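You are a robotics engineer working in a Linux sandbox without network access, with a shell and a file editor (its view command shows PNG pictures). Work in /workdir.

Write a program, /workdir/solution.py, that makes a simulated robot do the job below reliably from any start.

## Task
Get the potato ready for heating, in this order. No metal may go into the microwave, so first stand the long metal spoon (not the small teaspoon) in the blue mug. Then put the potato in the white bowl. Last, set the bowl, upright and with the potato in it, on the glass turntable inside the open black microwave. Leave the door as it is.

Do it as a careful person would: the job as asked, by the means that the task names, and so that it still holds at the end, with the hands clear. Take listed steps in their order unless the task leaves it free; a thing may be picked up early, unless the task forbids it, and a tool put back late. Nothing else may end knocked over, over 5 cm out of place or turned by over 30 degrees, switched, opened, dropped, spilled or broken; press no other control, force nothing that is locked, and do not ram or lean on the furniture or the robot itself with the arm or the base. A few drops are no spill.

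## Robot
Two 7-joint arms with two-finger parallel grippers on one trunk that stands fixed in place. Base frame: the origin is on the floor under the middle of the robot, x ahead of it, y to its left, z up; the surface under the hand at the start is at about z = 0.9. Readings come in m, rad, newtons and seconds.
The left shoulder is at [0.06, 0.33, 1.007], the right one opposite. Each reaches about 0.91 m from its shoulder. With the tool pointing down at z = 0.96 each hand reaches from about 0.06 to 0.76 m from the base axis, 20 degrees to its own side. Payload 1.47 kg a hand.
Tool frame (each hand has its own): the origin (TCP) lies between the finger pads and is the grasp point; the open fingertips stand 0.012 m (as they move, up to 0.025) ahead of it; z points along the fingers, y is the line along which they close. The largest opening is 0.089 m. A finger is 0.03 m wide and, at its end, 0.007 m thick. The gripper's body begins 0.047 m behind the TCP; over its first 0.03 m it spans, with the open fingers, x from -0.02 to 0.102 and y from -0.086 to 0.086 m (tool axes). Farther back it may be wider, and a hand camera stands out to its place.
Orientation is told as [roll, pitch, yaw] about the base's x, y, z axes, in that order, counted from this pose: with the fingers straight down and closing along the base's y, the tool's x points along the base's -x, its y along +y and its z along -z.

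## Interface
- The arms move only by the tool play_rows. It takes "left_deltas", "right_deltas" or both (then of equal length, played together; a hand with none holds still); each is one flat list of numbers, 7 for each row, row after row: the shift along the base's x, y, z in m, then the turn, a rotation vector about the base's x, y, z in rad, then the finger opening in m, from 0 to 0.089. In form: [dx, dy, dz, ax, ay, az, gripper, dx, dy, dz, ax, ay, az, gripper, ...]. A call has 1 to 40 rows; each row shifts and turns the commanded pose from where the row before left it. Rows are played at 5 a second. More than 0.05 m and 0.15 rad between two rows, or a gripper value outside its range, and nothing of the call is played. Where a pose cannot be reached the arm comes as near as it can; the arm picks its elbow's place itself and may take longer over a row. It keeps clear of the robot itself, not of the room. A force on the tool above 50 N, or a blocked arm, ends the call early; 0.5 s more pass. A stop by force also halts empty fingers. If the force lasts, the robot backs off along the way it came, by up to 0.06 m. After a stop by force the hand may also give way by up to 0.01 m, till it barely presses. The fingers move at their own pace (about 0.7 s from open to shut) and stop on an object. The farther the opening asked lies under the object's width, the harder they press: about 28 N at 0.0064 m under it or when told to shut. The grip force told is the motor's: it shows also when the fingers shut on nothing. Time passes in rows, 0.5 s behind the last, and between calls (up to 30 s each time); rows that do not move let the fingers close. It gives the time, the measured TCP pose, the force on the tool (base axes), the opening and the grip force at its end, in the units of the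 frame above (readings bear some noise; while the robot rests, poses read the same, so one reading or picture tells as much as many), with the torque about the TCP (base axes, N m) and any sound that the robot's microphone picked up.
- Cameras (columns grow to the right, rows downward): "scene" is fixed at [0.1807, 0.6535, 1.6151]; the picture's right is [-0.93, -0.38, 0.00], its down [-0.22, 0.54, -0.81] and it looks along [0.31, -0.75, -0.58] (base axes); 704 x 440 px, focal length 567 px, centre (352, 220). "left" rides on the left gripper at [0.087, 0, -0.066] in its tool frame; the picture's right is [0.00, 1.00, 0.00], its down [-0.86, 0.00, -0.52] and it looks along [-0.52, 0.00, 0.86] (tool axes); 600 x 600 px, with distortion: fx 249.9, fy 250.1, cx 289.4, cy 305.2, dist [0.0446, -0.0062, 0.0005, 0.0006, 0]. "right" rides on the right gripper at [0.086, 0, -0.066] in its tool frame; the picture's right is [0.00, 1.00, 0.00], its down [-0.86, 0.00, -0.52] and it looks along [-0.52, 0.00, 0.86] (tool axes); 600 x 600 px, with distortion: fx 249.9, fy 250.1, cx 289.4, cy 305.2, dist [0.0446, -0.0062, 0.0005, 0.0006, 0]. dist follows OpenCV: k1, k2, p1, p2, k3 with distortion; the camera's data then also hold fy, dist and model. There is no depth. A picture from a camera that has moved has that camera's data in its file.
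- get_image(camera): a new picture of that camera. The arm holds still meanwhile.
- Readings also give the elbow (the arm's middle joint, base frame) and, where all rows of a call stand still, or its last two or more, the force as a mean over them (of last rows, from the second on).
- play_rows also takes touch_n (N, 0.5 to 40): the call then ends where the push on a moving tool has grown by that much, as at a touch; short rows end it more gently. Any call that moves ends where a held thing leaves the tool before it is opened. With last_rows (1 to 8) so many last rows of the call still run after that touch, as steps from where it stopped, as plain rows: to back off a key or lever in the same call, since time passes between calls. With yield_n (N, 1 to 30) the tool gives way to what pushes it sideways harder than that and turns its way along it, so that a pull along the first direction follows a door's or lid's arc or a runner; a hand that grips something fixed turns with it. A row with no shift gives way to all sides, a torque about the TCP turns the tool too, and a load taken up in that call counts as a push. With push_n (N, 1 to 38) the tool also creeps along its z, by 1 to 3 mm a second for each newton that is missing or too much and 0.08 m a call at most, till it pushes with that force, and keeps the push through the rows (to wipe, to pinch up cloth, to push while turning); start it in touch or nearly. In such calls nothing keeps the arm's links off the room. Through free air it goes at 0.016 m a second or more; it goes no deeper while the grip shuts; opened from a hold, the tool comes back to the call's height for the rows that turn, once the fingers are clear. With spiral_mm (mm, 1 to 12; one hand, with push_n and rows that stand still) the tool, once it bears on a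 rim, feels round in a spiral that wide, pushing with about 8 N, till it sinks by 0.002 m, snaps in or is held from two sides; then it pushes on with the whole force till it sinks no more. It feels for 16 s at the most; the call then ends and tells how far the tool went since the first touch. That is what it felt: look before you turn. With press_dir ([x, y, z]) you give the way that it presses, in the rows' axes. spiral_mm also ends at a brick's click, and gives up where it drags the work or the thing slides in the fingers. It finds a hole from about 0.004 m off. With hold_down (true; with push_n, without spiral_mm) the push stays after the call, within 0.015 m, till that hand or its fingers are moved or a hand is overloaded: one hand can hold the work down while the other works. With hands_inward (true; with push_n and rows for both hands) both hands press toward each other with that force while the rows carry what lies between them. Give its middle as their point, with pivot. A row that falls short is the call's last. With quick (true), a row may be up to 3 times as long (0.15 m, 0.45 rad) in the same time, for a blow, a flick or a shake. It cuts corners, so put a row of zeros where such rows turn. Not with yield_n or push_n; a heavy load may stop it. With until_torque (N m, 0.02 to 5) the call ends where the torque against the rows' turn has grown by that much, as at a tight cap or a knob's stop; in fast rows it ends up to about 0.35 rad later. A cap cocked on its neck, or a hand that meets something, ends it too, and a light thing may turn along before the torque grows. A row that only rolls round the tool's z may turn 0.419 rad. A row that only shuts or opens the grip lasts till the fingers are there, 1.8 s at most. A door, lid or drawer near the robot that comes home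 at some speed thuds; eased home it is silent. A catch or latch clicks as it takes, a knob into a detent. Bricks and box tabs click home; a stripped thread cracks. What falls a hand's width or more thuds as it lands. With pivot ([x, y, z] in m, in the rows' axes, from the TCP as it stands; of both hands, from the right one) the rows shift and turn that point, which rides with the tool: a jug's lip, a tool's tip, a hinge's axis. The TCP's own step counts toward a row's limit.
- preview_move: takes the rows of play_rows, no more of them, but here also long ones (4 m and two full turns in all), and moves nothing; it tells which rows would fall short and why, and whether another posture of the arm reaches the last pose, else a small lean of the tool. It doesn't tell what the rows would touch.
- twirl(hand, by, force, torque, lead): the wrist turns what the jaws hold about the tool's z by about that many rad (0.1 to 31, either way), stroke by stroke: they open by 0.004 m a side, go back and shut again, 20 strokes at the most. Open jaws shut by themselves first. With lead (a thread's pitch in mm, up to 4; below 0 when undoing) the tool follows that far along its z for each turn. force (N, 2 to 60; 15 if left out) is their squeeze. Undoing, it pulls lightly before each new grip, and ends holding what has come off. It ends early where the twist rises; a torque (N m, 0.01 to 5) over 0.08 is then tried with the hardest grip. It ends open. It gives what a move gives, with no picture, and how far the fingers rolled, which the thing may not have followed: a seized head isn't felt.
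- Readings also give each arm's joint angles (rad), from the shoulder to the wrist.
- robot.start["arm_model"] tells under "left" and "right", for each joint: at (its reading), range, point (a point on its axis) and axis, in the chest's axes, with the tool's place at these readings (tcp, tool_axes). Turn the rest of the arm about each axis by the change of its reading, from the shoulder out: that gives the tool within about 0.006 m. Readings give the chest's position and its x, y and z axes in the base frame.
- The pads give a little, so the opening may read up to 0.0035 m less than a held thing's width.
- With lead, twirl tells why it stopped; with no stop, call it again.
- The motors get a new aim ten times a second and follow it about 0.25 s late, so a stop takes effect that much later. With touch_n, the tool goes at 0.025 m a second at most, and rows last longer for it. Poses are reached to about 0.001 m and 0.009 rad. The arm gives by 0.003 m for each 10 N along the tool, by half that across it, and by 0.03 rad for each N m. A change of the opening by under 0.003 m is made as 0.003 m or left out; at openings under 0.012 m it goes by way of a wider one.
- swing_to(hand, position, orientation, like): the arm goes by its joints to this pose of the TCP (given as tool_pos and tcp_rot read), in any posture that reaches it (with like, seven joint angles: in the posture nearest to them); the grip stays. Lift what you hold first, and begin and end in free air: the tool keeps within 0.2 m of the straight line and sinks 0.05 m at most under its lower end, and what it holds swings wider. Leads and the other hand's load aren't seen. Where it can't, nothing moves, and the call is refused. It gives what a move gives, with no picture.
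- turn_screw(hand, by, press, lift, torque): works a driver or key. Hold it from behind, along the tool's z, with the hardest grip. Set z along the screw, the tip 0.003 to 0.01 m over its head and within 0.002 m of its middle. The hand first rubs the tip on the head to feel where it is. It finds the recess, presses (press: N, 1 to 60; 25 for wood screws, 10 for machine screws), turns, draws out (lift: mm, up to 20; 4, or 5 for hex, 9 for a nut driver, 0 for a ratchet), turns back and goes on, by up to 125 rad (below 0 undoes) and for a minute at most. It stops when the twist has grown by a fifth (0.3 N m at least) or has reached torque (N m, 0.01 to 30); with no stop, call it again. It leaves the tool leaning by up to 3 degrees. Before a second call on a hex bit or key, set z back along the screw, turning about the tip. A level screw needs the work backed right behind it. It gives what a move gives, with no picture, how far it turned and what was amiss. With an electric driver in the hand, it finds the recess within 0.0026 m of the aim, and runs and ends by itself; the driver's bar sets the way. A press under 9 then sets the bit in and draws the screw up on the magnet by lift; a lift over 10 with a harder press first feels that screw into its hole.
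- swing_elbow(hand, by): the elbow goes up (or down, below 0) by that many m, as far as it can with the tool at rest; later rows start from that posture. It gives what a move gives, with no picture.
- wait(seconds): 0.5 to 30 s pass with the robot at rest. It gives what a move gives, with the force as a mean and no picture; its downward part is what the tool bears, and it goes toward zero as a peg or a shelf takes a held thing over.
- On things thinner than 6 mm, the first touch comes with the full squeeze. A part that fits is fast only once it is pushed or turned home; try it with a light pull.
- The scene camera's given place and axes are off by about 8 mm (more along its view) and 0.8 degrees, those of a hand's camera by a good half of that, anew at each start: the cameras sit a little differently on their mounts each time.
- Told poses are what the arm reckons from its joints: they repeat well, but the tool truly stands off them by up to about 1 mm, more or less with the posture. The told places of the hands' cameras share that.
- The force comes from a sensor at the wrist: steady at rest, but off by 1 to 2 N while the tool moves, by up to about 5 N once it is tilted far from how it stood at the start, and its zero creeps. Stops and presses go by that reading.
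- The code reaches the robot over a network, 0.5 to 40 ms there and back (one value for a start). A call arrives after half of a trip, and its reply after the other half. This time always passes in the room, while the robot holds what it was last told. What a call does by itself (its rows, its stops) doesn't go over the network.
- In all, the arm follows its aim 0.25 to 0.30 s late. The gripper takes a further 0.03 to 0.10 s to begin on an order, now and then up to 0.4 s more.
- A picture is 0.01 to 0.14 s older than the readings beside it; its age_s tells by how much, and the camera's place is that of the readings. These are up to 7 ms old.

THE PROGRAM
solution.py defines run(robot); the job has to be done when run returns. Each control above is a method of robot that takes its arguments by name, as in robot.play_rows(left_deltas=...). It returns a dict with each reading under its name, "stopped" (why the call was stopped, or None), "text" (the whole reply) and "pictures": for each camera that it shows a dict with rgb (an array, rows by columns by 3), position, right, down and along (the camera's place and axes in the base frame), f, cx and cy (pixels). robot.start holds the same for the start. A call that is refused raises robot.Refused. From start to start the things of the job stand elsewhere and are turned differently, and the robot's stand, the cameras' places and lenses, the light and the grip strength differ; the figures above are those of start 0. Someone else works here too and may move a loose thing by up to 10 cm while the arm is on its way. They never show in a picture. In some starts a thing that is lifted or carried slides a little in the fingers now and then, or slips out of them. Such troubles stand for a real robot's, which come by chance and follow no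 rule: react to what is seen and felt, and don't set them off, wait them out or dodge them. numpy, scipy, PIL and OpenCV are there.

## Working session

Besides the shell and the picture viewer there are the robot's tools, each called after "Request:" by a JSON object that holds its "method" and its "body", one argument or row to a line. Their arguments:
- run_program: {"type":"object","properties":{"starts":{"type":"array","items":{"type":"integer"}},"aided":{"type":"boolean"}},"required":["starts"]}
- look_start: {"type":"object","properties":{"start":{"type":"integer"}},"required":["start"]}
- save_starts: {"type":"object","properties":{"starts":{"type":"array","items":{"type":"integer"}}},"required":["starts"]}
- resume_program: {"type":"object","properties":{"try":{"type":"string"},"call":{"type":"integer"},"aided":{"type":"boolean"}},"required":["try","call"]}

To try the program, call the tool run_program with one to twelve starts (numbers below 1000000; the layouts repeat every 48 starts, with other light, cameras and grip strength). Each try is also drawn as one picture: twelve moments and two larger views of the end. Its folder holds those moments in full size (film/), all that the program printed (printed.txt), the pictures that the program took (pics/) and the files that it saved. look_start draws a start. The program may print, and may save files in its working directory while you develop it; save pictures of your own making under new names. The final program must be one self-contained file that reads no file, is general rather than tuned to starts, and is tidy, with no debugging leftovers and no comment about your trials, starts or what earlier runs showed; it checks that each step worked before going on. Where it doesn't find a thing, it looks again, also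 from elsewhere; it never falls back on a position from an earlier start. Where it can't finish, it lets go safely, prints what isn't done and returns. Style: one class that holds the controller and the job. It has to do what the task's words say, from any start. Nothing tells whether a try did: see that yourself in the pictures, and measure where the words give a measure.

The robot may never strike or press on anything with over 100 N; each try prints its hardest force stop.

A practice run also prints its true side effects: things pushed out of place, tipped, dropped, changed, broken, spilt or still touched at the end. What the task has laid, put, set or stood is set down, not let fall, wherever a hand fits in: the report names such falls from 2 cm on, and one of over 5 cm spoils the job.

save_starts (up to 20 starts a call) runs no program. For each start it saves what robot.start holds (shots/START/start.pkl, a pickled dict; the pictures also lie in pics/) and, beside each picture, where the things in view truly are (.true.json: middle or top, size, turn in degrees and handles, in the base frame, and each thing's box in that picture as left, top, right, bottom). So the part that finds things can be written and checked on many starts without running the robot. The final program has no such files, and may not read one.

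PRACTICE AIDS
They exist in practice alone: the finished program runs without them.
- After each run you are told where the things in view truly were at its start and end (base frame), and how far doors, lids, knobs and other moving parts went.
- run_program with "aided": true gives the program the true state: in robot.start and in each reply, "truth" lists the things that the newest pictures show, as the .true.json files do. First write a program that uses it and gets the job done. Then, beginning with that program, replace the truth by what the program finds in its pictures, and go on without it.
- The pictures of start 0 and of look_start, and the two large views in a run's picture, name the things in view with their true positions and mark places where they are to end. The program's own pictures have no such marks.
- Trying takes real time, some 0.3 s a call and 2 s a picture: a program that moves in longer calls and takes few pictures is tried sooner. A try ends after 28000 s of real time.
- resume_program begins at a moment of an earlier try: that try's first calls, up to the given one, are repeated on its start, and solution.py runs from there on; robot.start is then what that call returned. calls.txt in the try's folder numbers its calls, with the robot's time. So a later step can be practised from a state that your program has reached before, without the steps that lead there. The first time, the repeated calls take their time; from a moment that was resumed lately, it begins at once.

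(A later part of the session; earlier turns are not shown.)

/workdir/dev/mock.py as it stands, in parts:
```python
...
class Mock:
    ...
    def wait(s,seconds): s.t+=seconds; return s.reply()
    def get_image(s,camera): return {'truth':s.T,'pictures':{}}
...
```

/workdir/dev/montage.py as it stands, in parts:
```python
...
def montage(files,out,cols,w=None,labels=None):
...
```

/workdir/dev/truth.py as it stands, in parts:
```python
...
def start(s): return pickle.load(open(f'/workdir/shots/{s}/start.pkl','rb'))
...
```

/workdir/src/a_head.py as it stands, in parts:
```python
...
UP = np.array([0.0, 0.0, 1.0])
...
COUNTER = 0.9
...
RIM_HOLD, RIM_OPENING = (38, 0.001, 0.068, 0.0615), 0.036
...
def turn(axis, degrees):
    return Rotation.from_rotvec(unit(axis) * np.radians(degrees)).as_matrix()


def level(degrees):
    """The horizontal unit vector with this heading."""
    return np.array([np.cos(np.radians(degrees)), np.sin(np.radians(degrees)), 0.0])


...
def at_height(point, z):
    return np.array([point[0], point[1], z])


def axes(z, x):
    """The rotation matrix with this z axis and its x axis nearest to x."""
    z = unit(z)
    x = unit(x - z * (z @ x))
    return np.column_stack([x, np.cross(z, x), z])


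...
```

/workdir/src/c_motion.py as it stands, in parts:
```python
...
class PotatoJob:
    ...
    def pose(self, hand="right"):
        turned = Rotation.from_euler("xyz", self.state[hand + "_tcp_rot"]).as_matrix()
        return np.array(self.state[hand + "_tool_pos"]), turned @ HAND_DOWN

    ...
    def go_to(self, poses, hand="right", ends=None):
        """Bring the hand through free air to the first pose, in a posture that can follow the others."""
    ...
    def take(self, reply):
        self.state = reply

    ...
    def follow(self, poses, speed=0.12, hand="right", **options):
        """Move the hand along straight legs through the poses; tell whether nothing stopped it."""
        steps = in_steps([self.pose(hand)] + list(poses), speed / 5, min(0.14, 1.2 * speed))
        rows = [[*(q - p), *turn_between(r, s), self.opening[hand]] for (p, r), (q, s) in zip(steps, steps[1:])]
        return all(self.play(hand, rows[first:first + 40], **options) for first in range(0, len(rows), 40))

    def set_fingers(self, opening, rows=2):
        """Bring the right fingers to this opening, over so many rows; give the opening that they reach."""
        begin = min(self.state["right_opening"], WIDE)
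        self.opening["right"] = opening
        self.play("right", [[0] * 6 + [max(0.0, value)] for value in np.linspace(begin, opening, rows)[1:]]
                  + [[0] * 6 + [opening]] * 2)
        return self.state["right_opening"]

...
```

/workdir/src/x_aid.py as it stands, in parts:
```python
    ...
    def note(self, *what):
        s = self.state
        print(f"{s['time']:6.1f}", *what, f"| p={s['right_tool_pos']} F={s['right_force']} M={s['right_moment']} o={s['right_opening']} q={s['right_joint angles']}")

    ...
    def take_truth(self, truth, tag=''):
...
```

```bash
cd /workdir/runs; cut -c1-230 011_start0/printed.txt | sed 's/the force on the tool changed by as much as was asked.*\[\] |/TOUCH/; s/ q=.*//' | sed -n '1,200p'
```

```text
   0.0    truth  spoon ([0.475, -0.014, 0.959], -81.0, 33) [0.9, 1.018] in hand [-0.122  0.156  0.31 ] 0.0887
   0.0    truth  mug ([0.269, 0.11, 0.947], 8.0, 0) [0.9, 0.995] in hand [0.084 0.28  0.322] 0.0887
   0.0    truth  potato ([0.332, -0.047, 0.926], -166.0, 0) [0.9, 0.953] in hand [0.021 0.123 0.343] 0.0887
   0.0    truth  cereal bowl ([0.48, -0.07, 0.934], -90.0, 0) [0.9, 0.968] in hand [-0.127  0.1    0.335] 0.0887
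  33.9 plan spoon (0, 0) 0.012 | p=[0.4674, 0.0366, 1.0721] F=[-0.2, 0.2, 0.0] M=[-0.04, -0.04, 0.0] o=0.0405
  41.4    truth liftspoon spoon ([0.478, -0.034, 1.074], -81.0, 33) [1.015, 1.132] in hand [0.052 0.    0.034] 0.0121
  52.6 plan mug (105, 0) 0.025 | p=[0.2655, 0.0498, 1.1756] F=[0.3, 0.3, -1.0] M=[0.03, 0.04, 0.04] o=0.0116
  52.6    truth abovemug spoon ([0.263, 0.059, 1.118], 103.0, 98) [1.023, 1.213] in hand [0.04  0.    0.042] 0.0116
  52.6 spoon in hand [ 0.052 -0.     0.034] [0.04  0.    0.042] -12.8 | p=[0.2655, 0.0498, 1.1756] F=[0.3, 0.3, -1.0] M=[0.03, 0.04, 0.04] o=0.0116
  55.6    truth overmug spoon ([0.248, 0.119, 1.113], -71.0, 85) [1.018, 1.208] in hand [ 0.041 -0.     0.042] 0.0116
  61.9 down [0.23743667 0.15710353 1.0451932 ] | p=[0.2372, 0.1575, 1.0352] F=[0.0, 0.2, 0.9] M=[-0.04, 0.01, 0.01] o=0.0116
  61.9    truth inmug spoon ([0.245, 0.129, 0.988], -75.0, 60) [0.901, 1.074] in hand [ 0.044 -0.     0.034] 0.0116
  66.2    truth awaymug spoon ([0.243, 0.135, 0.984], -75.0, 56) [0.9, 1.067] in hand [ 0.049 -0.     0.129] 0.0405
  75.8 plan potato (0, 0, 0, 0, 30) 0.03975 | p=[0.332, -0.0478, 1.0237] F=[0.3, 0.1, 0.2] M=[-0.03, 0.04, -0.01] o=0.0887
  84.0    truth liftpotato potato ([0.333, -0.048, 1.037], -166.0, 1) [1.01, 1.064] in hand [0.    0.    0.008] 0.0656
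  86.1    truth overbowl potato ([0.481, -0.069, 1.035], -150.0, 1) [1.008, 1.062] in hand [0.    0.    0.008] 0.0656
  91.1 STOP stopped in row 6 (right hand): TOUCH p=[0.4795, -0.0703, 0.942] F=[0.4, 0.8, 0.2] M=[-0.1, 0.01, 0.01] o=0.0656
  91.1 down [ 0.48  -0.07   0.943] | p=[0.4795, -0.0703, 0.942] F=[0.4, 0.8, 0.2] M=[-0.1, 0.01, 0.01] o=0.0656
  95.3    truth awaypotato potato ([0.48, -0.07, 0.934], -150.0, 0) [0.908, 0.961] in hand [0.001 0.    0.109] 0.0789
 110.8 plan bowl (1, 15) 0.029800000000000004 | p=[0.463, -0.0033, 1.0241] F=[0.4, 0.1, -0.1] M=[-0.01, 0.0, -0.03] o=0.036
 119.1    truth bowlup potato ([0.478, -0.074, 0.94], -154.0, 13) [0.907, 0.974] in hand [ 0.02  -0.069  0.031] 0.0163
 119.1    truth bowlup cereal bowl ([0.476, -0.07, 0.94], -92.0, 6) [0.895, 0.985] in hand [ 0.022 -0.065  0.03 ] 0.0163
 124.4 plan elbow [0.015395] | p=[0.5888, -0.1005, 1.0547] F=[0.1, 0.0, -4.7] M=[0.29, 0.07, -0.05] o=0.0163
 124.4    truth porch potato ([0.607, -0.167, 1.018], -157.0, 0) [0.991, 1.044] in hand [ 0.022 -0.068  0.032] 0.0163
 124.4    truth porch cereal bowl ([0.605, -0.164, 1.018], -89.0, 7) [0.971, 1.065] in hand [ 0.023 -0.065  0.03 ] 0.0163
 128.3 STOP stopped in row 1 (right hand): TOUCH p=[0.6713, -0.1135, 1.0538] F=[-0.3, -0.2, -5.0] M=[0.27, -0.06, -0.06] o=0.0104
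 132.8 STOP stopped in row 20 (right hand): TOUCH p=[0.7105, -0.124, 1.0423] F=[-0.6, 0.3, -4.3] M=[0.26, 0.03, -0.11] o=0.0104
 132.8 hang 0.015800000000000036 | p=[0.7105, -0.124, 1.0423] F=[-0.6, 0.3, -4.3] M=[0.26, 0.03, -0.11] o=0.0104
 132.8    truth touchdown potato ([0.719, -0.198, 0.999], -165.0, 7) [0.967, 1.03] in hand [ 0.034 -0.074  0.028] 0.0104
 132.8    truth touchdown cereal bowl ([0.717, -0.19, 0.999], -97.0, 8) [0.951, 1.047] in hand [ 0.035 -0.066  0.026] 0.0104
 134.3 STOP stopped in row 1 (right hand): TOUCH p=[0.7225, -0.1264, 1.045] F=[-2.0, 0.6, -2.0] M=[0.14, 0.05, -0.19] o=0.0104
 134.3 in | p=[0.7225, -0.1264, 1.045] F=[-2.0, 0.6, -2.0] M=[0.14, 0.05, -0.19] o=0.0104
 135.2 STOP stopped in row 2 (right hand): TOUCH p=[0.7216, -0.1269, 1.0449] F=[-1.3, 0.2, -2.2] M=[0.12, -0.01, -0.13] o=0.0104
 135.2 hang 0.02115451744412966 | p=[0.7216, -0.1269, 1.0449] F=[-1.3, 0.2, -2.2] M=[0.12, -0.01, -0.13] o=0.0104
 136.2 STOP stopped in row 1 (right hand): TOUCH p=[0.7217, -0.1271, 1.0448] F=[-1.5, 0.7, -1.6] M=[0.06, 0.02, -0.22] o=0.0104
 136.2 level | p=[0.7217, -0.1271, 1.0448] F=[-1.5, 0.7, -1.6] M=[0.06, 0.02, -0.22] o=0.0104
 136.2    truth set potato ([0.725, -0.202, 1.003], -168.0, 7) [0.971, 1.035] in hand [ 0.037 -0.074  0.023] 0.0104
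 136.2    truth set cereal bowl ([0.724, -0.194, 1.003], -100.0, 10) [0.951, 1.054] in hand [ 0.037 -0.066  0.023] 0.0104
 148.8 out | p=[0.732, -0.1773, 1.0692] F=[0.1, 0.2, -0.3] M=[0.0, -0.05, -0.04] o=0.036
 148.8    truth out potato ([0.682, -0.152, 0.944], 163.0, 17) [0.904, 0.985] in hand [ 0.13   0.037 -0.02 ] 0.036
 148.8    truth out cereal bowl ([0.686, -0.168, 0.944], -155.0, 21) [0.875, 1.013] in hand [ 0.13   0.021 -0.021] 0.036
```

View /workdir/runs/011_start0/film.png

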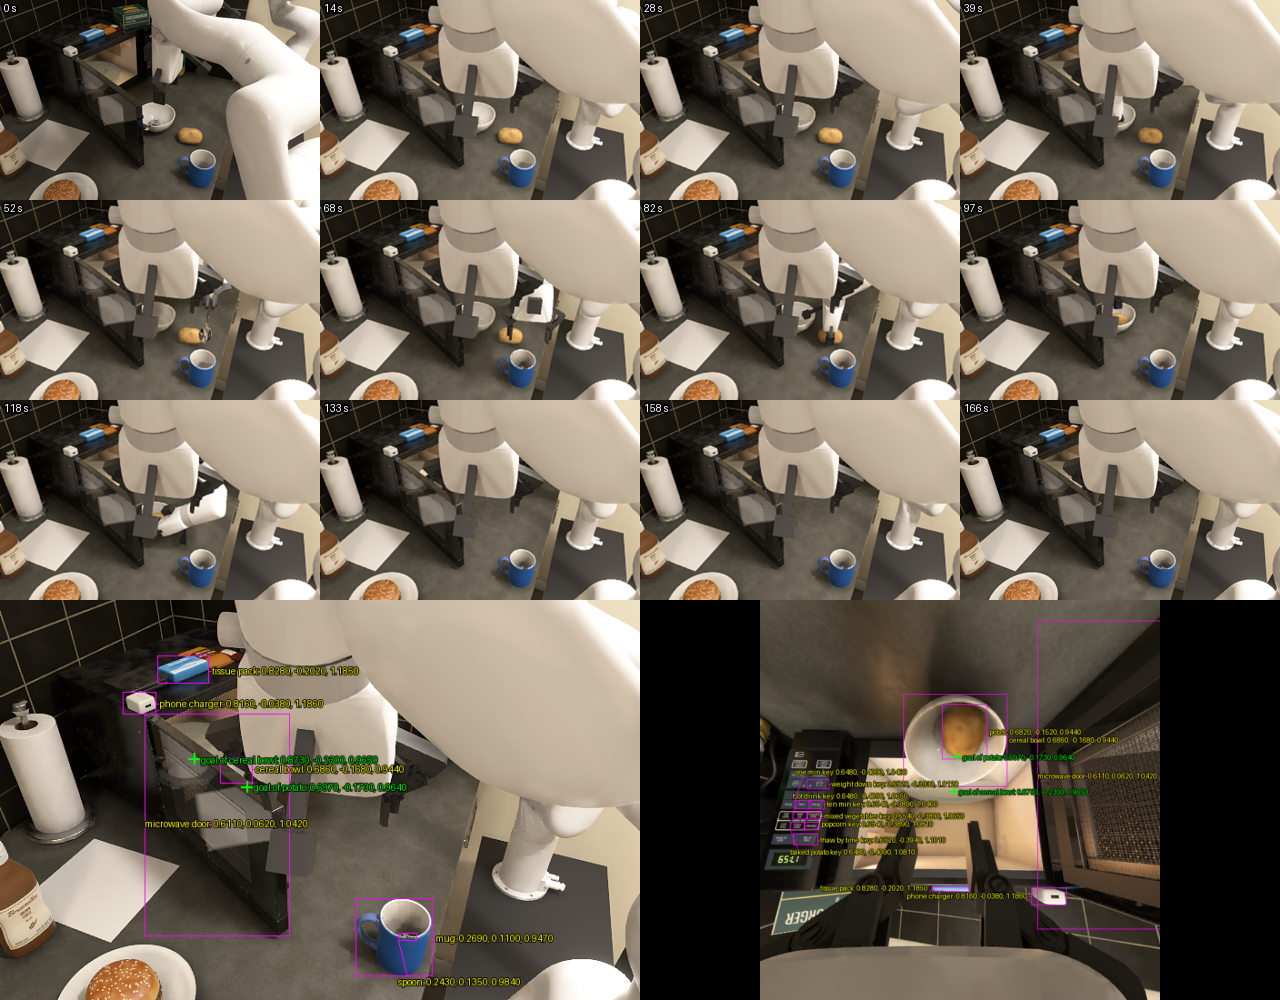

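```bash
cd /workdir/runs; cut -c1-260 011_start17/printed.txt | sed 's/the force on the tool changed by as much as was asked.*\[\] |/TOUCH/; s/ q=.*//' | sed -n '5,200p'; tail -45 011_start17/calls.txt | cut -c1-200; grep -A12 "bowl" 006_start0/printed.txt | tail -30 | cut -c1-220
```

```text
  34.5 plan spoon (0, 0) 0.012 | p=[0.4663, 0.0876, 1.0726] F=[0.3, -0.3, 0.1] M=[0.05, 0.05, 0.0] o=0.0401
  42.4    truth liftspoon spoon ([0.476, 0.017, 1.073], -81.0, 33) [1.013, 1.133] in hand [0.051 0.002 0.034] 0.0119
  53.6 plan mug (105, 0) 0.025 | p=[0.3212, 0.0129, 1.1746] F=[0.0, -0.6, -0.5] M=[0.07, -0.01, 0.0] o=0.0119
  53.6    truth abovemug spoon ([0.321, 0.01, 1.112], -80.0, 86) [1.017, 1.207] in hand [0.052 0.001 0.035] 0.0119
  53.6 spoon in hand [0.052 0.001 0.034] [0.052 0.001 0.035] -0.8 | p=[0.3212, 0.0129, 1.1746] F=[0.0, -0.6, -0.5] M=[0.07, -0.01, 0.0] o=0.0119
  56.8    truth overmug spoon ([0.301, 0.082, 1.114], -83.0, 86) [1.018, 1.209] in hand [0.051 0.002 0.035] 0.0119
  63.2 STOP stopped in row 8 (right hand): TOUCH p=[0.2913, 0.1217, 1.0487] F=[0.0, -0.3, -0.6] M=[0.08, 0.0, 0.01] o=0.0119
  63.2 down [0.29216518 0.12144907 1.04943915] | p=[0.2913, 0.1217, 1.0487] F=[0.0, -0.3, -0.6] M=[0.08, 0.0, 0.01] o=0.0119
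  63.2    truth inmug spoon ([0.298, 0.094, 0.993], -74.0, 63) [0.905, 1.081] in hand [0.054 0.001 0.032] 0.0119
  67.4    truth awaymug spoon ([0.297, 0.096, 0.983], -74.0, 55) [0.9, 1.065] in hand [0.068 0.001 0.12 ] 0.0394
  77.5 plan potato (0, 0, 0, 0, 30) 0.03975 | p=[0.3111, -0.1506, 1.024] F=[0.0, -0.3, 0.5] M=[0.05, -0.01, 0.0] o=0.0887
  86.5    truth liftpotato potato ([0.311, -0.151, 1.037], 153.0, 1) [1.01, 1.064] in hand [0.    0.    0.007] 0.0656
  89.3    truth overbowl potato ([0.481, -0.018, 1.036], -150.0, 1) [1.009, 1.063] in hand [ 0.    -0.001  0.007] 0.0656
  94.3 STOP stopped in row 6 (right hand): TOUCH p=[0.4795, -0.0197, 0.9431] F=[0.2, -0.6, -1.7] M=[0.09, 0.03, 0.0] o=0.0656
  94.3 down [ 0.48  -0.02   0.943] | p=[0.4795, -0.0197, 0.9431] F=[0.2, -0.6, -1.7] M=[0.09, 0.03, 0.0] o=0.0656
  98.6    truth awaypotato potato ([0.48, -0.019, 0.934], -151.0, 0) [0.908, 0.961] in hand [ 0.    -0.     0.109] 0.0792
 126.7 plan bowl (-1, 0) 0.020846619325802913 | p=[0.4809, -0.0877, 1.0246] F=[0.0, -0.4, -0.2] M=[0.04, -0.07, 0.05] o=0.036
 132.3 STOP stopped in row 3 (right hand): TOUCH p=[0.4812, -0.0882, 0.9627] F=[-0.3, -0.8, -0.1] M=[0.05, -0.05, 0.1] o=0.036
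 136.4    truth bowlup potato ([0.477, -0.02, 0.946], -150.0, 0) [0.92, 0.973] in hand [0.016 0.067 0.029] 0.0153
 136.4    truth bowlup cereal bowl ([0.478, -0.02, 0.946], -89.0, 2) [0.909, 0.983] in hand [0.015 0.067 0.029] 0.0153
 142.7 plan elbow [0.01595501] | p=[0.5629, -0.1631, 1.0547] F=[0.0, -0.1, -4.7] M=[-0.22, 0.2, -0.01] o=0.0153
 142.7    truth porch potato ([0.61, -0.113, 1.023], 164.0, 3) [0.994, 1.052] in hand [0.018 0.067 0.03 ] 0.0153
 142.7    truth porch cereal bowl ([0.609, -0.114, 1.023], -135.0, 3) [0.984, 1.061] in hand [0.018 0.066 0.03 ] 0.0153
 149.5 STOP stopped in row 6 (right hand): TOUCH p=[0.7312, -0.202, 1.0532] F=[1.4, -1.0, -1.7] M=[-0.08, -0.03, -0.15] o=0.0112
 150.7 STOP stopped in row 3 (right hand): TOUCH p=[0.7321, -0.2014, 1.0506] F=[0.5, -0.9, -2.5] M=[-0.14, -0.01, -0.09] o=0.0112
 150.7 hang 0.02410000000000001 | p=[0.7321, -0.2014, 1.0506] F=[0.5, -0.9, -2.5] M=[-0.14, -0.01, -0.09] o=0.0112
 150.7    truth touchdown potato ([0.771, -0.138, 1.009], 177.0, 7) [0.978, 1.041] in hand [0.034 0.074 0.024] 0.0112
 150.7    truth touchdown cereal bowl ([0.768, -0.145, 1.009], -125.0, 9) [0.96, 1.058] in hand [0.034 0.067 0.025] 0.0112
 153.1 STOP stopped in row 3 (right hand): TOUCH p=[0.7625, -0.2128, 1.051] F=[-0.4, -0.2, -6.6] M=[-0.33, 0.03, -0.02] o=0.0112
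 153.1 in | p=[0.7625, -0.2128, 1.051] F=[-0.4, -0.2, -6.6] M=[-0.33, 0.03, -0.02] o=0.0112
 154.1 STOP stopped in row 2 (right hand): TOUCH p=[0.7634, -0.2127, 1.0514] F=[-1.1, -0.5, -5.8] M=[-0.27, 0.02, 0.05] o=0.0112
 154.1 hang 0.02765451744412961 | p=[0.7634, -0.2127, 1.0514] F=[-1.1, -0.5, -5.8] M=[-0.27, 0.02, 0.05] o=0.0112
 155.1 STOP stopped in row 1 (right hand): TOUCH p=[0.7649, -0.2135, 1.0517] F=[-0.6, -0.5, -4.9] M=[-0.25, 0.15, 0.05] o=0.0112
 155.1 level | p=[0.7649, -0.2135, 1.0517] F=[-0.6, -0.5, -4.9] M=[-0.25, 0.15, 0.05] o=0.0112
 155.1    truth set potato ([0.805, -0.149, 1.011], 179.0, 8) [0.979, 1.043] in hand [0.039 0.073 0.024] 0.0112
 155.1    truth set cereal bowl ([0.802, -0.156, 1.01], -124.0, 8) [0.966, 1.055] in hand [0.039 0.066 0.025] 0.0112
 158.7 STOP stopped in row 1 (right hand): TOUCH p=[0.7652, -0.2129, 1.052] F=[-2.2, -0.6, -2.6] M=[-0.04, -0.34, 0.09] o=0.036
 158.7 out | p=[0.7652, -0.2129, 1.052] F=[-2.2, -0.6, -2.6] M=[-0.04, -0.34, 0.09] o=0.036
 158.7    truth out potato ([0.807, -0.145, 1.0], 174.0, 4) [0.971, 1.03] in hand [0.049 0.076 0.029] 0.036
 158.7    truth out cereal bowl ([0.804, -0.151, 0.999], -129.0, 0) [0.965, 1.033] in hand [0.049 0.07  0.03 ] 0.036
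66 103.6 s play_rows
67 103.6 s get_image
68 103.6 s get_image
69 105.2 s play_rows
70 110.3 s play_rows
71 111.3 s swing_to
72 112.7 s play_rows
73 113.6 s swing_to
74 115.3 s play_rows
75 116.3 s swing_to
76 117.7 s play_rows
77 118.6 s swing_to
78 120.0 s play_rows
79 120.8 s swing_to
80 122.2 s play_rows
81 123.2 s swing_to
82 124.8 s play_rows
83 125.9 s swing_to
84 126.7 s play_rows
85 126.8 s get_image
86 128.9 s play_rows
87 132.3 s play_rows
88 132.3 s get_image
89 135.2 s play_rows
90 136.4 s play_rows
91 136.4 s get_image
92 140.4 s play_rows
93 141.6 s swing_to
94 142.7 s swing_to
95 142.9 s get_image
96 144.5 s play_rows
97 149.5 s play_rows
98 150.7 s play_rows
99 150.8 s get_image
100 153.1 s play_rows
101 154.1 s play_rows
102 155.1 s play_rows
103 155.1 s get_image
104 157.7 s play_rows
105 158.7 s play_rows
106 158.7 s get_image
107 161.7 s play_rows
108 161.7 s get_image
109 163.6 s play_rows
110 163.6 s get_image
      truth aheadmug spoon ([0.264, 0.054, 1.111], 103.0, 96) [1.016, 1.206]
--
      truth overbowl potato ([0.479, -0.07, 1.035], -180.0, 0) [1.009, 1.062]
  71.8 down [ 0.48  -0.07   0.943]: stop=stopped in row 5 (right hand): the force on the tool changed by as much as was asked; the commanded pose now lies on the row's line, as far along as the tool got p=[0.4796, -0.069
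      truth inbowl potato ([0.479, -0.069, 0.935], -180.0, 3) [0.906, 0.963]
  73.5 open: stop=None p=[0.4801, -0.0698, 0.9425] F=[0.3, 0.2, 0.1] M=[-0.03, 0.05, 0.0] o=0.0796 g=0.0 q=[-1.405, -0.319, 1.855, 1.976, 0.34, 1.098, 0.304] []
  75.8 away: stop=None p=[0.4801, -0.0695, 1.0434] F=[0.2, 0.3, 0.2] M=[-0.05, 0.04, 0.0] o=0.0796 g=0.0 q=[-1.295, -0.232, 1.719, 1.759, 0.239, 1.351, 0.374] []
      truth potatoaway potato ([0.479, -0.069, 0.934], 180.0, 4) [0.905, 0.964]
  80.8 look survey3 True: stop=None p=[0.4002, -0.1698, 1.2196] F=[0.1, 0.5, -0.5] M=[-0.06, 0.02, 0.02] o=0.0796 g=0.1 q=[-1.676, -0.778, 1.035, 1.218, 0.766, 2.393, 2.866] []
-45 0.05 0.015253066904024504 0.002419890010984672
-30 0.05 0.015253066904024504 0.002419890010984698
-15 0.05 0.015253066904024393 0.002419890010984698
0 0.05 0.015253066904024504 0.002419890010984672
15 0.05 0.015253066904024393 0.002419890010984685
30 0.05 0.015253066904024393 0.002419890010984685
45 0.05 0.015253066904024504 0.002419890010984698
60 0.05 0.015253066904024393 0.002419890010984698
--
  88.3 above bowl: stop=None p=[0.4764, -0.1624, 1.0226] F=[-0.1, -0.3, 0.2] M=[0.01, 0.01, 0.02] o=0.0384 g=0.0 q=[0.115, -0.489, 0.522, 2.761, 0.965, -0.143, 2.566] []
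-0.2
  92.5 at bowl: stop=None p=[0.4756, -0.1404, 0.9615] F=[0.6, -0.1, -0.1] M=[0.02, 0.02, 0.03] o=0.0384 g=0.0 q=[0.431, -0.202, 0.291, 2.812, 0.773, -0.485, 2.751] []
  94.8 shut: stop=None p=[0.4762, -0.1402, 0.9624] F=[2.1, 1.0, 2.9] M=[0.05, -0.01, -0.15] o=0.0163 g=27.2 q=[0.435, -0.206, 0.279, 2.813, 0.754, -0.48, 2.766] []
      truth shutbowl potato ([0.474, -0.072, 0.934], -173.0, 0) [0.908, 0.961]
      truth shutbowl cereal bowl ([0.475, -0.072, 0.934], -84.0, 0) [0.9, 0.969]
  96.0 lift a bit: stop=None p=[0.4757, -0.1406, 0.9797] F=[0.4, 0.3, -5.2] M=[-0.36, -0.07, -0.04] o=0.0163 g=27.0 q=[0.374, -0.267, 0.367, 2.777, 0.915, -0.405, 2.623] []
      truth bowlup1 potato ([0.474, -0.074, 0.951], -173.0, 1) [0.924, 0.977]
      truth bowlup1 cereal bowl ([0.475, -0.073, 0.95], -84.0, 1) [0.915, 0.985]
  99.0 lifted: stop=None p=[0.4764, -0.1395, 1.0626] F=[-0.1, 0.2, -5.1] M=[-0.34, -0.07, -0.04] o=0.0163 g=26.4 q=[-0.258, -0.71, 0.829, 2.641, 1.115, 0.175, 2.538] []
      truth bowlup potato ([0.474, -0.072, 1.033], -173.0, 1) [1.007, 1.06]
      truth bowlup cereal bowl ([0.475, -0.072, 1.033], -84.0, 1) [0.998, 1.068]
```

```bash
cd /workdir; tail -60 src/x_probe.py | head -70; head -5 runs/007_start0/calls.txt; cat dev/montage.py; ls runs/011_start17 runs/011_start17/pics | head -80
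```

```text
        wall = turn(ahead, -side * flare) @ UP
        z = np.cos(np.radians(pitch)) * ahead - np.sin(np.radians(pitch)) * wall
        r = axes(z, -UP)
        p = 0.0725 * out + BOWL_HEIGHT * UP - depth * wall - 0.005 * z
        t = turn(UP, heading - heading_of(z))
        return t @ p, t @ r, t @ wall

    def do_bowl(self, side=-1, pitch=38, flare=20, depth=0.010):
        self.go_look('right', (np.array([0.40, -0.17, 1.22]), hand_axes(0, -12)), 'survey3')
        self.set_fingers(0.038)
        options = []
        for heading in range(-45, 91, 15):
            p, r, wall = self.rim_grip(side, pitch, flare, depth, heading)
            p = p + self.bowl
            above = (p + 0.065 * wall, r)
            gap = self.tool_gap(hand_points(0.038), [above, (p, r)], ['bowl', 'potato', 'counter'])
            print(heading, gap, self.tool_gap(hand_points(0.038), [(p, r)], ['bowl', 'potato']), bowl_shell(self.bowl)(hand_points(0.038) @ r.T + p).min())
            if gap > 0.01:
                options.append((min(gap, 0.03) - 0.0001 * abs(heading - 20), [above, (p, r), (p + 0.1 * UP, r)], heading))
        poses, _ = self.start_on(options, ['bowl', 'potato'])
        self.log('above bowl'); self.snap('right', 'abovebowl'); self.snap('left', 'abovebowl')
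        print(self.weight())
        self.follow([poses[1]], touch_n=4); self.log('at bowl'); self.snap('right', 'atbowl')
        self.set_fingers(0.0, 5); self.log('shut'); self.snap('right', 'shutbowl')
        self.follow([(poses[1][0] + 0.02 * UP, poses[1][1])], 0.04); self.log('lift a bit'); self.snap('right', 'bowlup1')
        self.follow([poses[2]], 0.06); self.weight(); self.log('lifted'); self.snap('right', 'bowlup'); self.snap('left', 'bowlup'); self.snap('scene', 'bowlup')
        self.robot.wait(seconds=5); self.snap('right', 'bowlwait')

    def run(self):
        self.take_truth(self.robot.start['truth'])
        self.go_look('left', (np.array([0.30, 0.33, 1.36]), hand_axes(-80, 22)), 'park')
        self.set_fingers(0.016)
        H = hand_points(0.016)
        def at(h, pitch, dx, z, flare=19):
            p, r, w = self.rim_grip(1, pitch, flare, 0.01, self.oven.heading + h)
            return at_height(self.in_oven(dx, 0) + p, z), r
        front = at(30, 30, -0.16, 1.025)
        poses, _ = self.start_on([(0, [front, at(30, 30, -0.03, 1.02)], 0)] * 3, [])
        self.log('front')
        for h, pitch, dx in ((30, 30, -0.07), (30, 30, -0.03), (30, 30, 0.0), (30, 38, -0.02), (30, 38, -0.04), (30, 38, -0.06), (20, 38, -0.03), (40, 38, -0.03), (30, 24, -0.03)):
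            z0 = 1.014 if pitch > 35 else 1.024
            ok = self.follow([at(h, pitch, dx, z0)], touch_n=4)
            if not ok: self.log('bump on the way')
            self.follow([at(h, pitch, dx, z0 + 0.07)], 0.012, touch_n=2)
            p, r = self.pose()
            P = H @ r.T + p
            S = self.oven_solids()
            print((h, pitch, dx), 'UP', p.round(4), 'roof gap', S['oven roof'](P).min().round(4), H[S['oven roof'](P).argmin()].round(3), 'F', self.state['right_force'], 'M', self.state['right_moment'], self.state['stopped'] is not None)
            self.snap('left', 'up')
            self.follow([at(h, pitch, dx, z0)], 0.05)
            self.follow([at(h, pitch, dx, z0 - 0.04)], 0.012, touch_n=2)
            p, r = self.pose()
            P = H @ r.T + p
            print((h, pitch, dx), 'DOWN', p.round(4), {k: (S[k](P).min().round(4), H[S[k](P).argmin()].round(3)) for k in ('oven floor', 'turntable')}, 'F', self.state['right_force'], 'M', self.state['right_moment'], self.state['stopped'] is not None)
            self.follow([at(h, pitch, dx, z0)], 0.05)
        self.follow([front], 0.05)


def run(robot):
    PotatoJob(robot).run()
1 2.0 s swing_to
2 3.9 s swing_to
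3 5.8 s swing_to
4 7.7 s swing_to
5 7.7 s get_image
import sys,cv2,numpy as np
def montage(files,out,cols,w=None,labels=None):
    ims=[]
    for i,f in enumerate(files):
        im=cv2.imread(f) if isinstance(f,str) else f.copy()
        if w: im=cv2.resize(im,(w,int(im.shape[0]*w/im.shape[1])),interpolation=cv2.INTER_AREA)
        if labels: cv2.putText(im,str(labels[i]),(5,20),0,0.6,(0,255,255),2)
        ims.append(im)
    H=max(i.shape[0] for i in ims);W=max(i.shape[1] for i in ims)
    rows=(len(ims)+cols-1)//cols
    M=np.zeros((rows*H,cols*W,3),np.uint8)
    for k,im in enumerate(ims):
        M[k//cols*H:k//cols*H+im.shape[0],k%cols*W:k%cols*W+im.shape[1]]=im
    cv2.imwrite(out,M)
runs/011_start17:
calls.txt
film
film.png
p01_first_right.pkl
p02_oven_right.pkl
p03_survey_right.pkl
p04_survey_left.pkl
p05_abovespoon_right.pkl
p06_nearspoon_right.pkl
p07_atspoon_right.pkl
p08_liftspoon_right.pkl
p09_abovemug_right.pkl
p10_beforemug_left.pkl
p11_overmug_right.pkl
p12_inmug_right.pkl
p13_awaymug_right.pkl
p14_survey_right.pkl
p15_survey_left.pkl
p16_abovepotato_right.pkl
p17_nearpotato_right.pkl
p18_atpotato_right.pkl
p19_liftpotato_right.pkl
p20_overbowl_right.pkl
p21_awaypotato_right.pkl
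p22_survey_right.pkl
p23_survey_left.pkl
p24_abovebowl_right.pkl
p25_atbowl_right.pkl
p26_bowlup_right.pkl
p27_porch_right.pkl
p28_touchdown_right.pkl
p29_set_right.pkl
p30_out_right.pkl
p31_back_right.pkl
p32_final_right.pkl
pics
printed.txt
solution.py

runs/011_start17/pics:
000_left.json
000_left.png
000_right.json
000_right.png
000_scene.json
000_scene.png
015_right.json
015_right.png
017_right.json
017_right.png
021_right.json
021_right.png
022_left.json
022_left.png
026_right.json
026_right.png
028_right.json
028_right.png
030_right.json
030_right.png
034_right.json
034_right.png
045_right.json
045_right.png
046_left.json
046_left.png
049_right.json
049_right.png
052_right.json
052_right.png
055_right.json
055_right.png
059_right.json
059_right.png
060_left.json
060_left.png
063_right.json
063_right.png
065_right.json
```

```bash
cd /workdir/dev; cat > pk.py <<'E'
import pickle,cv2,glob,numpy as np
def load(f):
    d=pickle.load(open(f,'rb')); d['pic']['rgb']=cv2.imdecode(d['pic']['rgb'],1); return d
def bgr(f): return load(f)['pic']['rgb'][:,:,::-1].copy()
def mont(fs,out,cols=3,w=None):
    from montage import montage
    montage([bgr(f) for f in fs],out,cols,w,[f.split('/')[-1][:-4] for f in fs])
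if __name__=='__main__':
    import sys
    fs=[f for a in sys.argv[4:] for f in sorted(glob.glob(a))]
    mont(fs,sys.argv[1],int(sys.argv[2]),int(sys.argv[3]))
E
python3 pk.py /tmp/m.png 3 600 '../runs/011_start17/p2[5-9]*' '../runs/011_start17/p30*'
```

```text
(no output)
```

View /tmp/m.png

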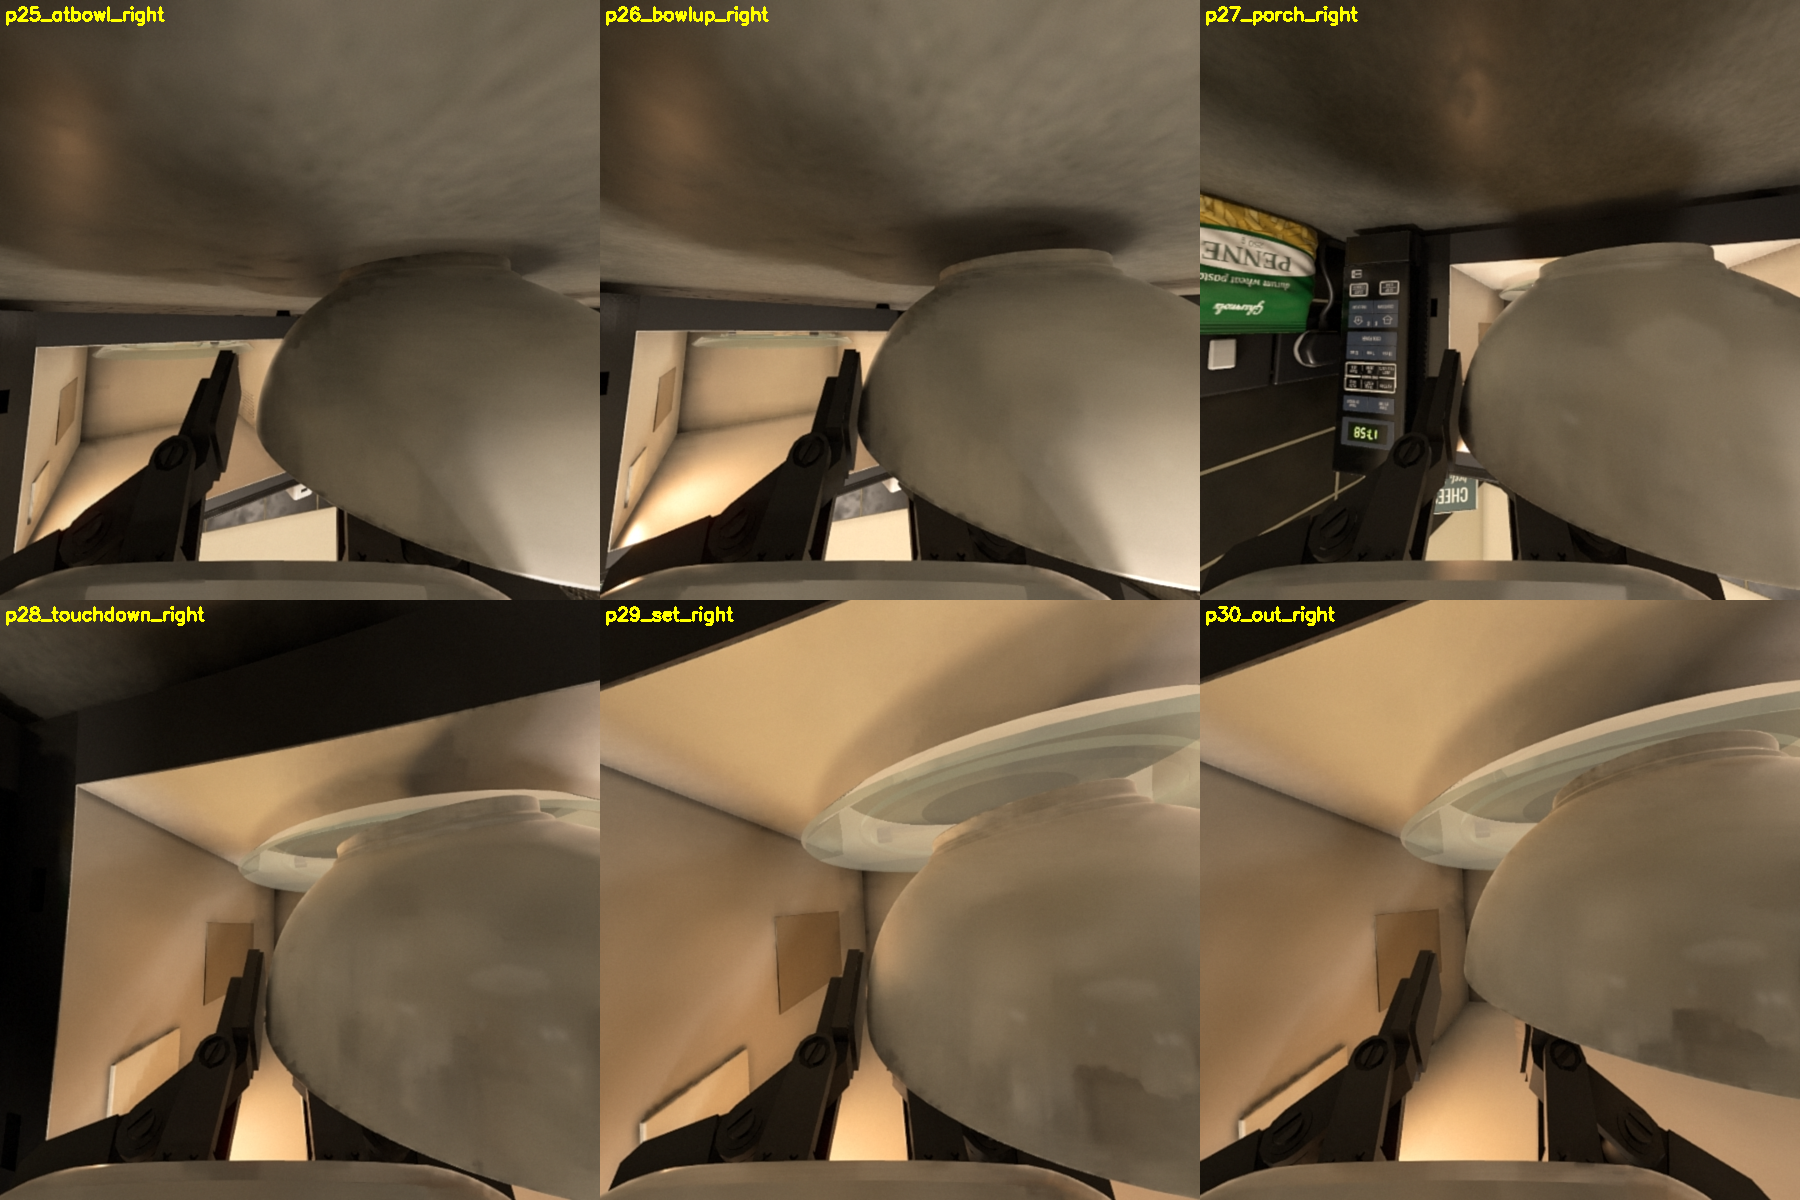

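```bash
cd /workdir/src; cat > x_hold.py <<'E'

def hold_pose(foot, side, heading, pitch, ahead, out, up, flare):
    wall = turn([1, 0, 0], -side * flare) @ UP
    fingers = np.cos(np.radians(pitch)) * level(0) - np.sin(np.radians(pitch)) * wall
    return foot + turn(UP, heading) @ [ahead, side * out, up], turn(UP, heading) @ axes(fingers, -UP), turn(UP, heading) @ wall

def run(robot):
    print(robot.start.keys())
    J = PotatoJob(robot)
    def truth(tag):
        r = robot.get_image(camera='right'); T = {t['name']: t for t in r['truth']}
        J.take_truth([t for t in r['truth'] if 'cavity' in t['name']], 'x')
        t = T['cereal bowl']; p, R = J.pose()
        J.bowl = at_height(t['centre'], COUNTER)
        print(f"{J.state['time']:6.1f}   ", tag, t['centre'], t['yaw'], 'tilt', t['tilt'], 'in hand', (R.T @ (np.array(t['centre']) - p)).round(3), 'o', J.state['right_opening'], J.state['right_gripper_force'], J.state['right_force'], J.state['right_moment'])
    J.take_truth(robot.start['truth'], 'x')
    J.oven = Record(centre=np.array([0.873, -0.18, 0.965]), heading=-16)
    J.potato = None
    truth('start')
    for side, heading, hold in HOLDS:
        print('HOLD', side, heading, hold)
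        J.set_fingers(RIM_OPENING)
        p, r, wall = hold_pose(J.bowl, side, heading, *hold)
        above = (p + 0.06 * wall, r)
        if not J.go_to([above, (p, r), (p + 0.05 * UP, r)]):
            print('no way'); continue
        J.follow([(p + 0.02 * wall, r)])
        J.follow([(p, r)], touch_n=4)
        J.set_fingers(0.0, 5); truth('shut')
        J.follow([(p + 0.03 * UP, r)], 0.04); truth('up')
        J.take(robot.wait(seconds=8)); truth('waited')
        for k in range(2):
            J.follow([(p + 0.03 * UP + [0.05, 0, 0], r), (p + 0.03 * UP, r)] * 3, 0.1); J.note('moved')
        truth('moved')
        J.follow([(p - 0.002 * UP, r)], touch_n=4)
        J.set_fingers(RIM_OPENING, 5)
        J.follow([above], 0.06)
        truth('left')

HOLDS = [(-1, 0, (38, 0.001, 0.068, 0.0615, 19)), (-1, 0, (38, 0.001, 0.068, 0.0635, 26)), (-1, 0, (55, 0.0, 0.066, 0.055, 26)), (-1, 0, (38, 0.001, 0.070, 0.069, 24))]
E
cat a_head.py c_motion.py d_job.py x_aid.py x_hold.py > ../solution.py
```

```text
(no output)
```

Request:
{"method": "resume_program", "body": {
  "try": "011_start17",
  "call": 85,
  "aided": true
}}

```text
start 17: the program ran to its end; ended at 276 s after 92 calls; force stops 0; side effects: none; picture: runs/012_start17/film.png
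truly, at the start (base frame, m): spoon middle [0.475, 0.036, 0.959], turned -81.0 degrees; mug middle [0.312, 0.088, 0.947], turned 71.0 degrees; potato middle [0.311, -0.15, 0.926], turned 152.0 degrees; cereal bowl middle [0.48, -0.02, 0.934], turned -90.0 degrees; microwave cavity top [0.873, -0.18, 0.965], turned -106.0 degrees; microwave door middle [0.611, 0.112, 1.042], turned to 100.0 degrees (shut 0.0, open 100.0); thaw by time key middle [0.652, -0.343, 1.101], slid to -0.0 (shut 0.0, open 0.001); popcorn key middle [0.654, -0.339, 1.081], slid to -0.0 (shut 0.0, open 0.001); thaw by weight key middle [0.644, -0.374, 1.101], slid to -0.0 (shut 0.0, open 0.001); mixed vegetables key middle [0.654, -0.339, 1.065], slid to -0.0 (shut 0.0, open 0.001); ten min key middle [0.654, -0.338, 1.046], slid to -0.0 (shut 0.0, open 0.001); one min key middle [0.648, -0.359, 1.046], slid to -0.0 (shut 0.0, open 0.001); ten sec key middle [0.642, -0.379, 1.046], slid to -0.0 (shut 0.0, open 0.001); cook power key middle [0.648, -0.359, 1.031], slid to -0.0 (shut 0.0, open 0.001); weight down key middle [0.652, -0.343, 1.012], slid to -0.0 (shut 0.0, open 0.001); weight up key middle [0.644, -0.374, 1.012], slid to -0.0 (shut 0.0, open 0.001)
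truly, at the end (base frame, m): spoon middle [0.297, 0.096, 0.983], turned -74.0 degrees; mug middle [0.312, 0.088, 0.947], turned 71.0 degrees; potato middle [0.426, -0.069, 0.935], turned -69.0 degrees; cereal bowl middle [0.431, -0.069, 0.934], turned -5.0 degrees; microwave cavity top [0.873, -0.18, 0.965], turned -106.0 degrees; ten min key middle [0.654, -0.338, 1.046], slid to -0.0 (shut 0.0, open 0.001); weight down key middle [0.652, -0.343, 1.012], slid to -0.0 (shut 0.0, open 0.001); mixed vegetables key middle [0.654, -0.339, 1.065], slid to -0.0 (shut 0.0, open 0.001); countdown key middle [0.652, -0.343, 0.997], slid to -0.0 (shut 0.0, open 0.001); stop key middle [0.654, -0.339, 0.976], slid to -0.0 (shut 0.0, open 0.001); popcorn key middle [0.654, -0.339, 1.081], slid to -0.0 (shut 0.0, open 0.001); cook power key middle [0.648, -0.359, 1.031], slid to -0.0 (shut 0.0, open 0.001); one min key middle [0.648, -0.359, 1.046], slid to -0.0 (shut 0.0, open 0.001); hot drink key middle [0.648, -0.359, 1.065], slid to -0.0 (shut 0.0, open 0.001); thaw by time key middle [0.652, -0.343, 1.101], slid to -0.0 (shut 0.0, open 0.001); baked potato key middle [0.648, -0.359, 1.081], slid to -0.0 (shut 0.0, open 0.001)
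truly, parts that move: microwave door turns from 0 (shut) to 100 (open) degrees: 100 at the start, 100 to 100 on the way, 100 at the end; thaw by time key slides from 0 (shut) to 1 (open) mm: -0 at the start, -0 to -0 on the way, -0 at the end; popcorn key slides from 0 (shut) to 1 (open) mm: -0 at the start, -0 to -0 on the way, -0 at the end; thaw by weight key slides from 0 (shut) to 1 (open) mm: -0 at the start, -0 to -0 on the way, -0 at the end; mixed vegetables key slides from 0 (shut) to 1 (open) mm: -0 at the start, -0 to -0 on the way, -0 at the end; ten min key slides from 0 (shut) to 1 (open) mm: -0 at the start, -0 to -0 on the way, -0 at the end; one min key slides from 0 (shut) to 1 (open) mm: -0 at the start, -0 to -0 on the way, -0 at the end; ten sec key slides from 0 (shut) to 1 (open) mm: -0 at the start, -0 to -0 on the way, -0 at the end
0.428, -0.342, 0.113, 2.691, 0.764, 0.066, 2.389]
 220.1    shut [0.453, -0.067, 0.934] -26.0 tilt 0 in hand [0.014 0.068 0.038] o 0.0112 26.2 [0.8, -0.5, 0.4] [0.14, 0.04, 0.0]
 221.3    up [0.449, -0.063, 0.938] -21.0 tilt 7 in hand [0.023 0.068 0.04 ] o 0.0109 26.1 [0.7, 0.3, -2.8] [-0.01, -0.12, -0.03]
 229.8    waited [0.448, -0.063, 0.938] -21.0 tilt 7 in hand [0.024 0.068 0.04 ] o 0.0109 25.4 [0.4, 0.2, -2.5] [0.01, -0.1, -0.01]
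 234.0 moved | p=[0.4759, -0.1259, 0.9859] F=[1.3, -0.8, 0.0] M=[0.04, -0.04, -0.04] o=0.0099 q=[0.318, -0.375, 0.218, 2.667, 0.723, 0.129, 2.449]
 238.2 moved | p=[0.4762, -0.1266, 0.9842] F=[1.7, -0.5, -0.7] M=[0.04, -0.04, -0.05] o=0.0095 q=[0.342, -0.372, 0.195, 2.674, 0.71, 0.115, 2.461]
 238.2    moved [0.446, -0.065, 0.938] -18.0 tilt 6 in hand [0.026 0.068 0.039] o 0.0095 22.9 [1.7, -0.5, -0.7] [0.04, -0.04, -0.05]
 239.5 STOP stopped in row 2 (right hand): the force on the tool changed by as much as was asked; the commanded pose now l [] | p=[0.4763, -0.1252, 0.9775] F=[0.5, -0.9, 0.4] M=[0.16, 0.09, 0.05] o=0.0095 q=[0.374, -0.351, 0.176, 2.676, 0.744, 0.093, 2.428]
 243.1    left [0.445, -0.064, 0.934] -17.0 tilt 0 in hand [0.035 0.091 0.07 ] o 0.0357 0.0 [0.1, -0.4, 0.2] [0.05, 0.0, 0.05]
HOLD -1 0 (38, 0.001, 0.07, 0.069, 24)
 250.6    shut [0.431, -0.066, 0.934] -6.0 tilt 0 in hand [0.028 0.069 0.025] o 0.0105 18.9 [1.3, -2.0, 2.5] [0.39, -0.05, -0.02]
 252.0    up [0.429, -0.07, 0.951] -4.0 tilt 9 in hand [0.036 0.067 0.029] o 0.0099 18.1 [-0.1, -1.3, -4.4] [-0.22, -0.07, 0.14]
 260.5    waited [0.429, -0.07, 0.95] -4.0 tilt 9 in hand [0.036 0.067 0.029] o 0.0099 18.6 [-0.1, -0.5, -4.6] [-0.27, -0.11, 0.06]
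 265.5 moved | p=[0.4454, -0.133, 0.9993] F=[-0.2, -0.5, -5.1] M=[-0.28, -0.16, 0.04] o=0.0099 q=[0.387, -0.426, 0.435, 2.822, 1.061, -0.318, 2.532]
 269.7 moved | p=[0.4464, -0.1341, 0.9985] F=[-0.2, -0.3, -4.7] M=[-0.29, -0.12, 0.03] o=0.0099 q=[0.389, -0.414, 0.44, 2.812, 1.098, -0.332, 2.505]
 269.7    moved [0.43, -0.069, 0.952] -5.0 tilt 8 in hand [0.036 0.067 0.029] o 0.0099 17.9 [-0.2, -0.3, -4.7] [-0.29, -0.12, 0.03]
 271.5 STOP stopped in row 2 (right hand): the force on the tool changed by as much as was asked; the commanded pose now l [] | p=[0.446, -0.1337, 0.9833] F=[-0.8, -1.0, -1.7] M=[-0.06, -0.01, 0.08] o=0.0095 q=[0.55, -0.356, 0.258, 2.866, 0.908, -0.428, 2.658]
 275.8    left [0.431, -0.069, 0.934] -5.0 tilt 0 in hand [0.067 0.089 0.061] o 0.036 0.1 [0.1, -0.3, 0.2] [0.03, -0.01, 0.04]
```

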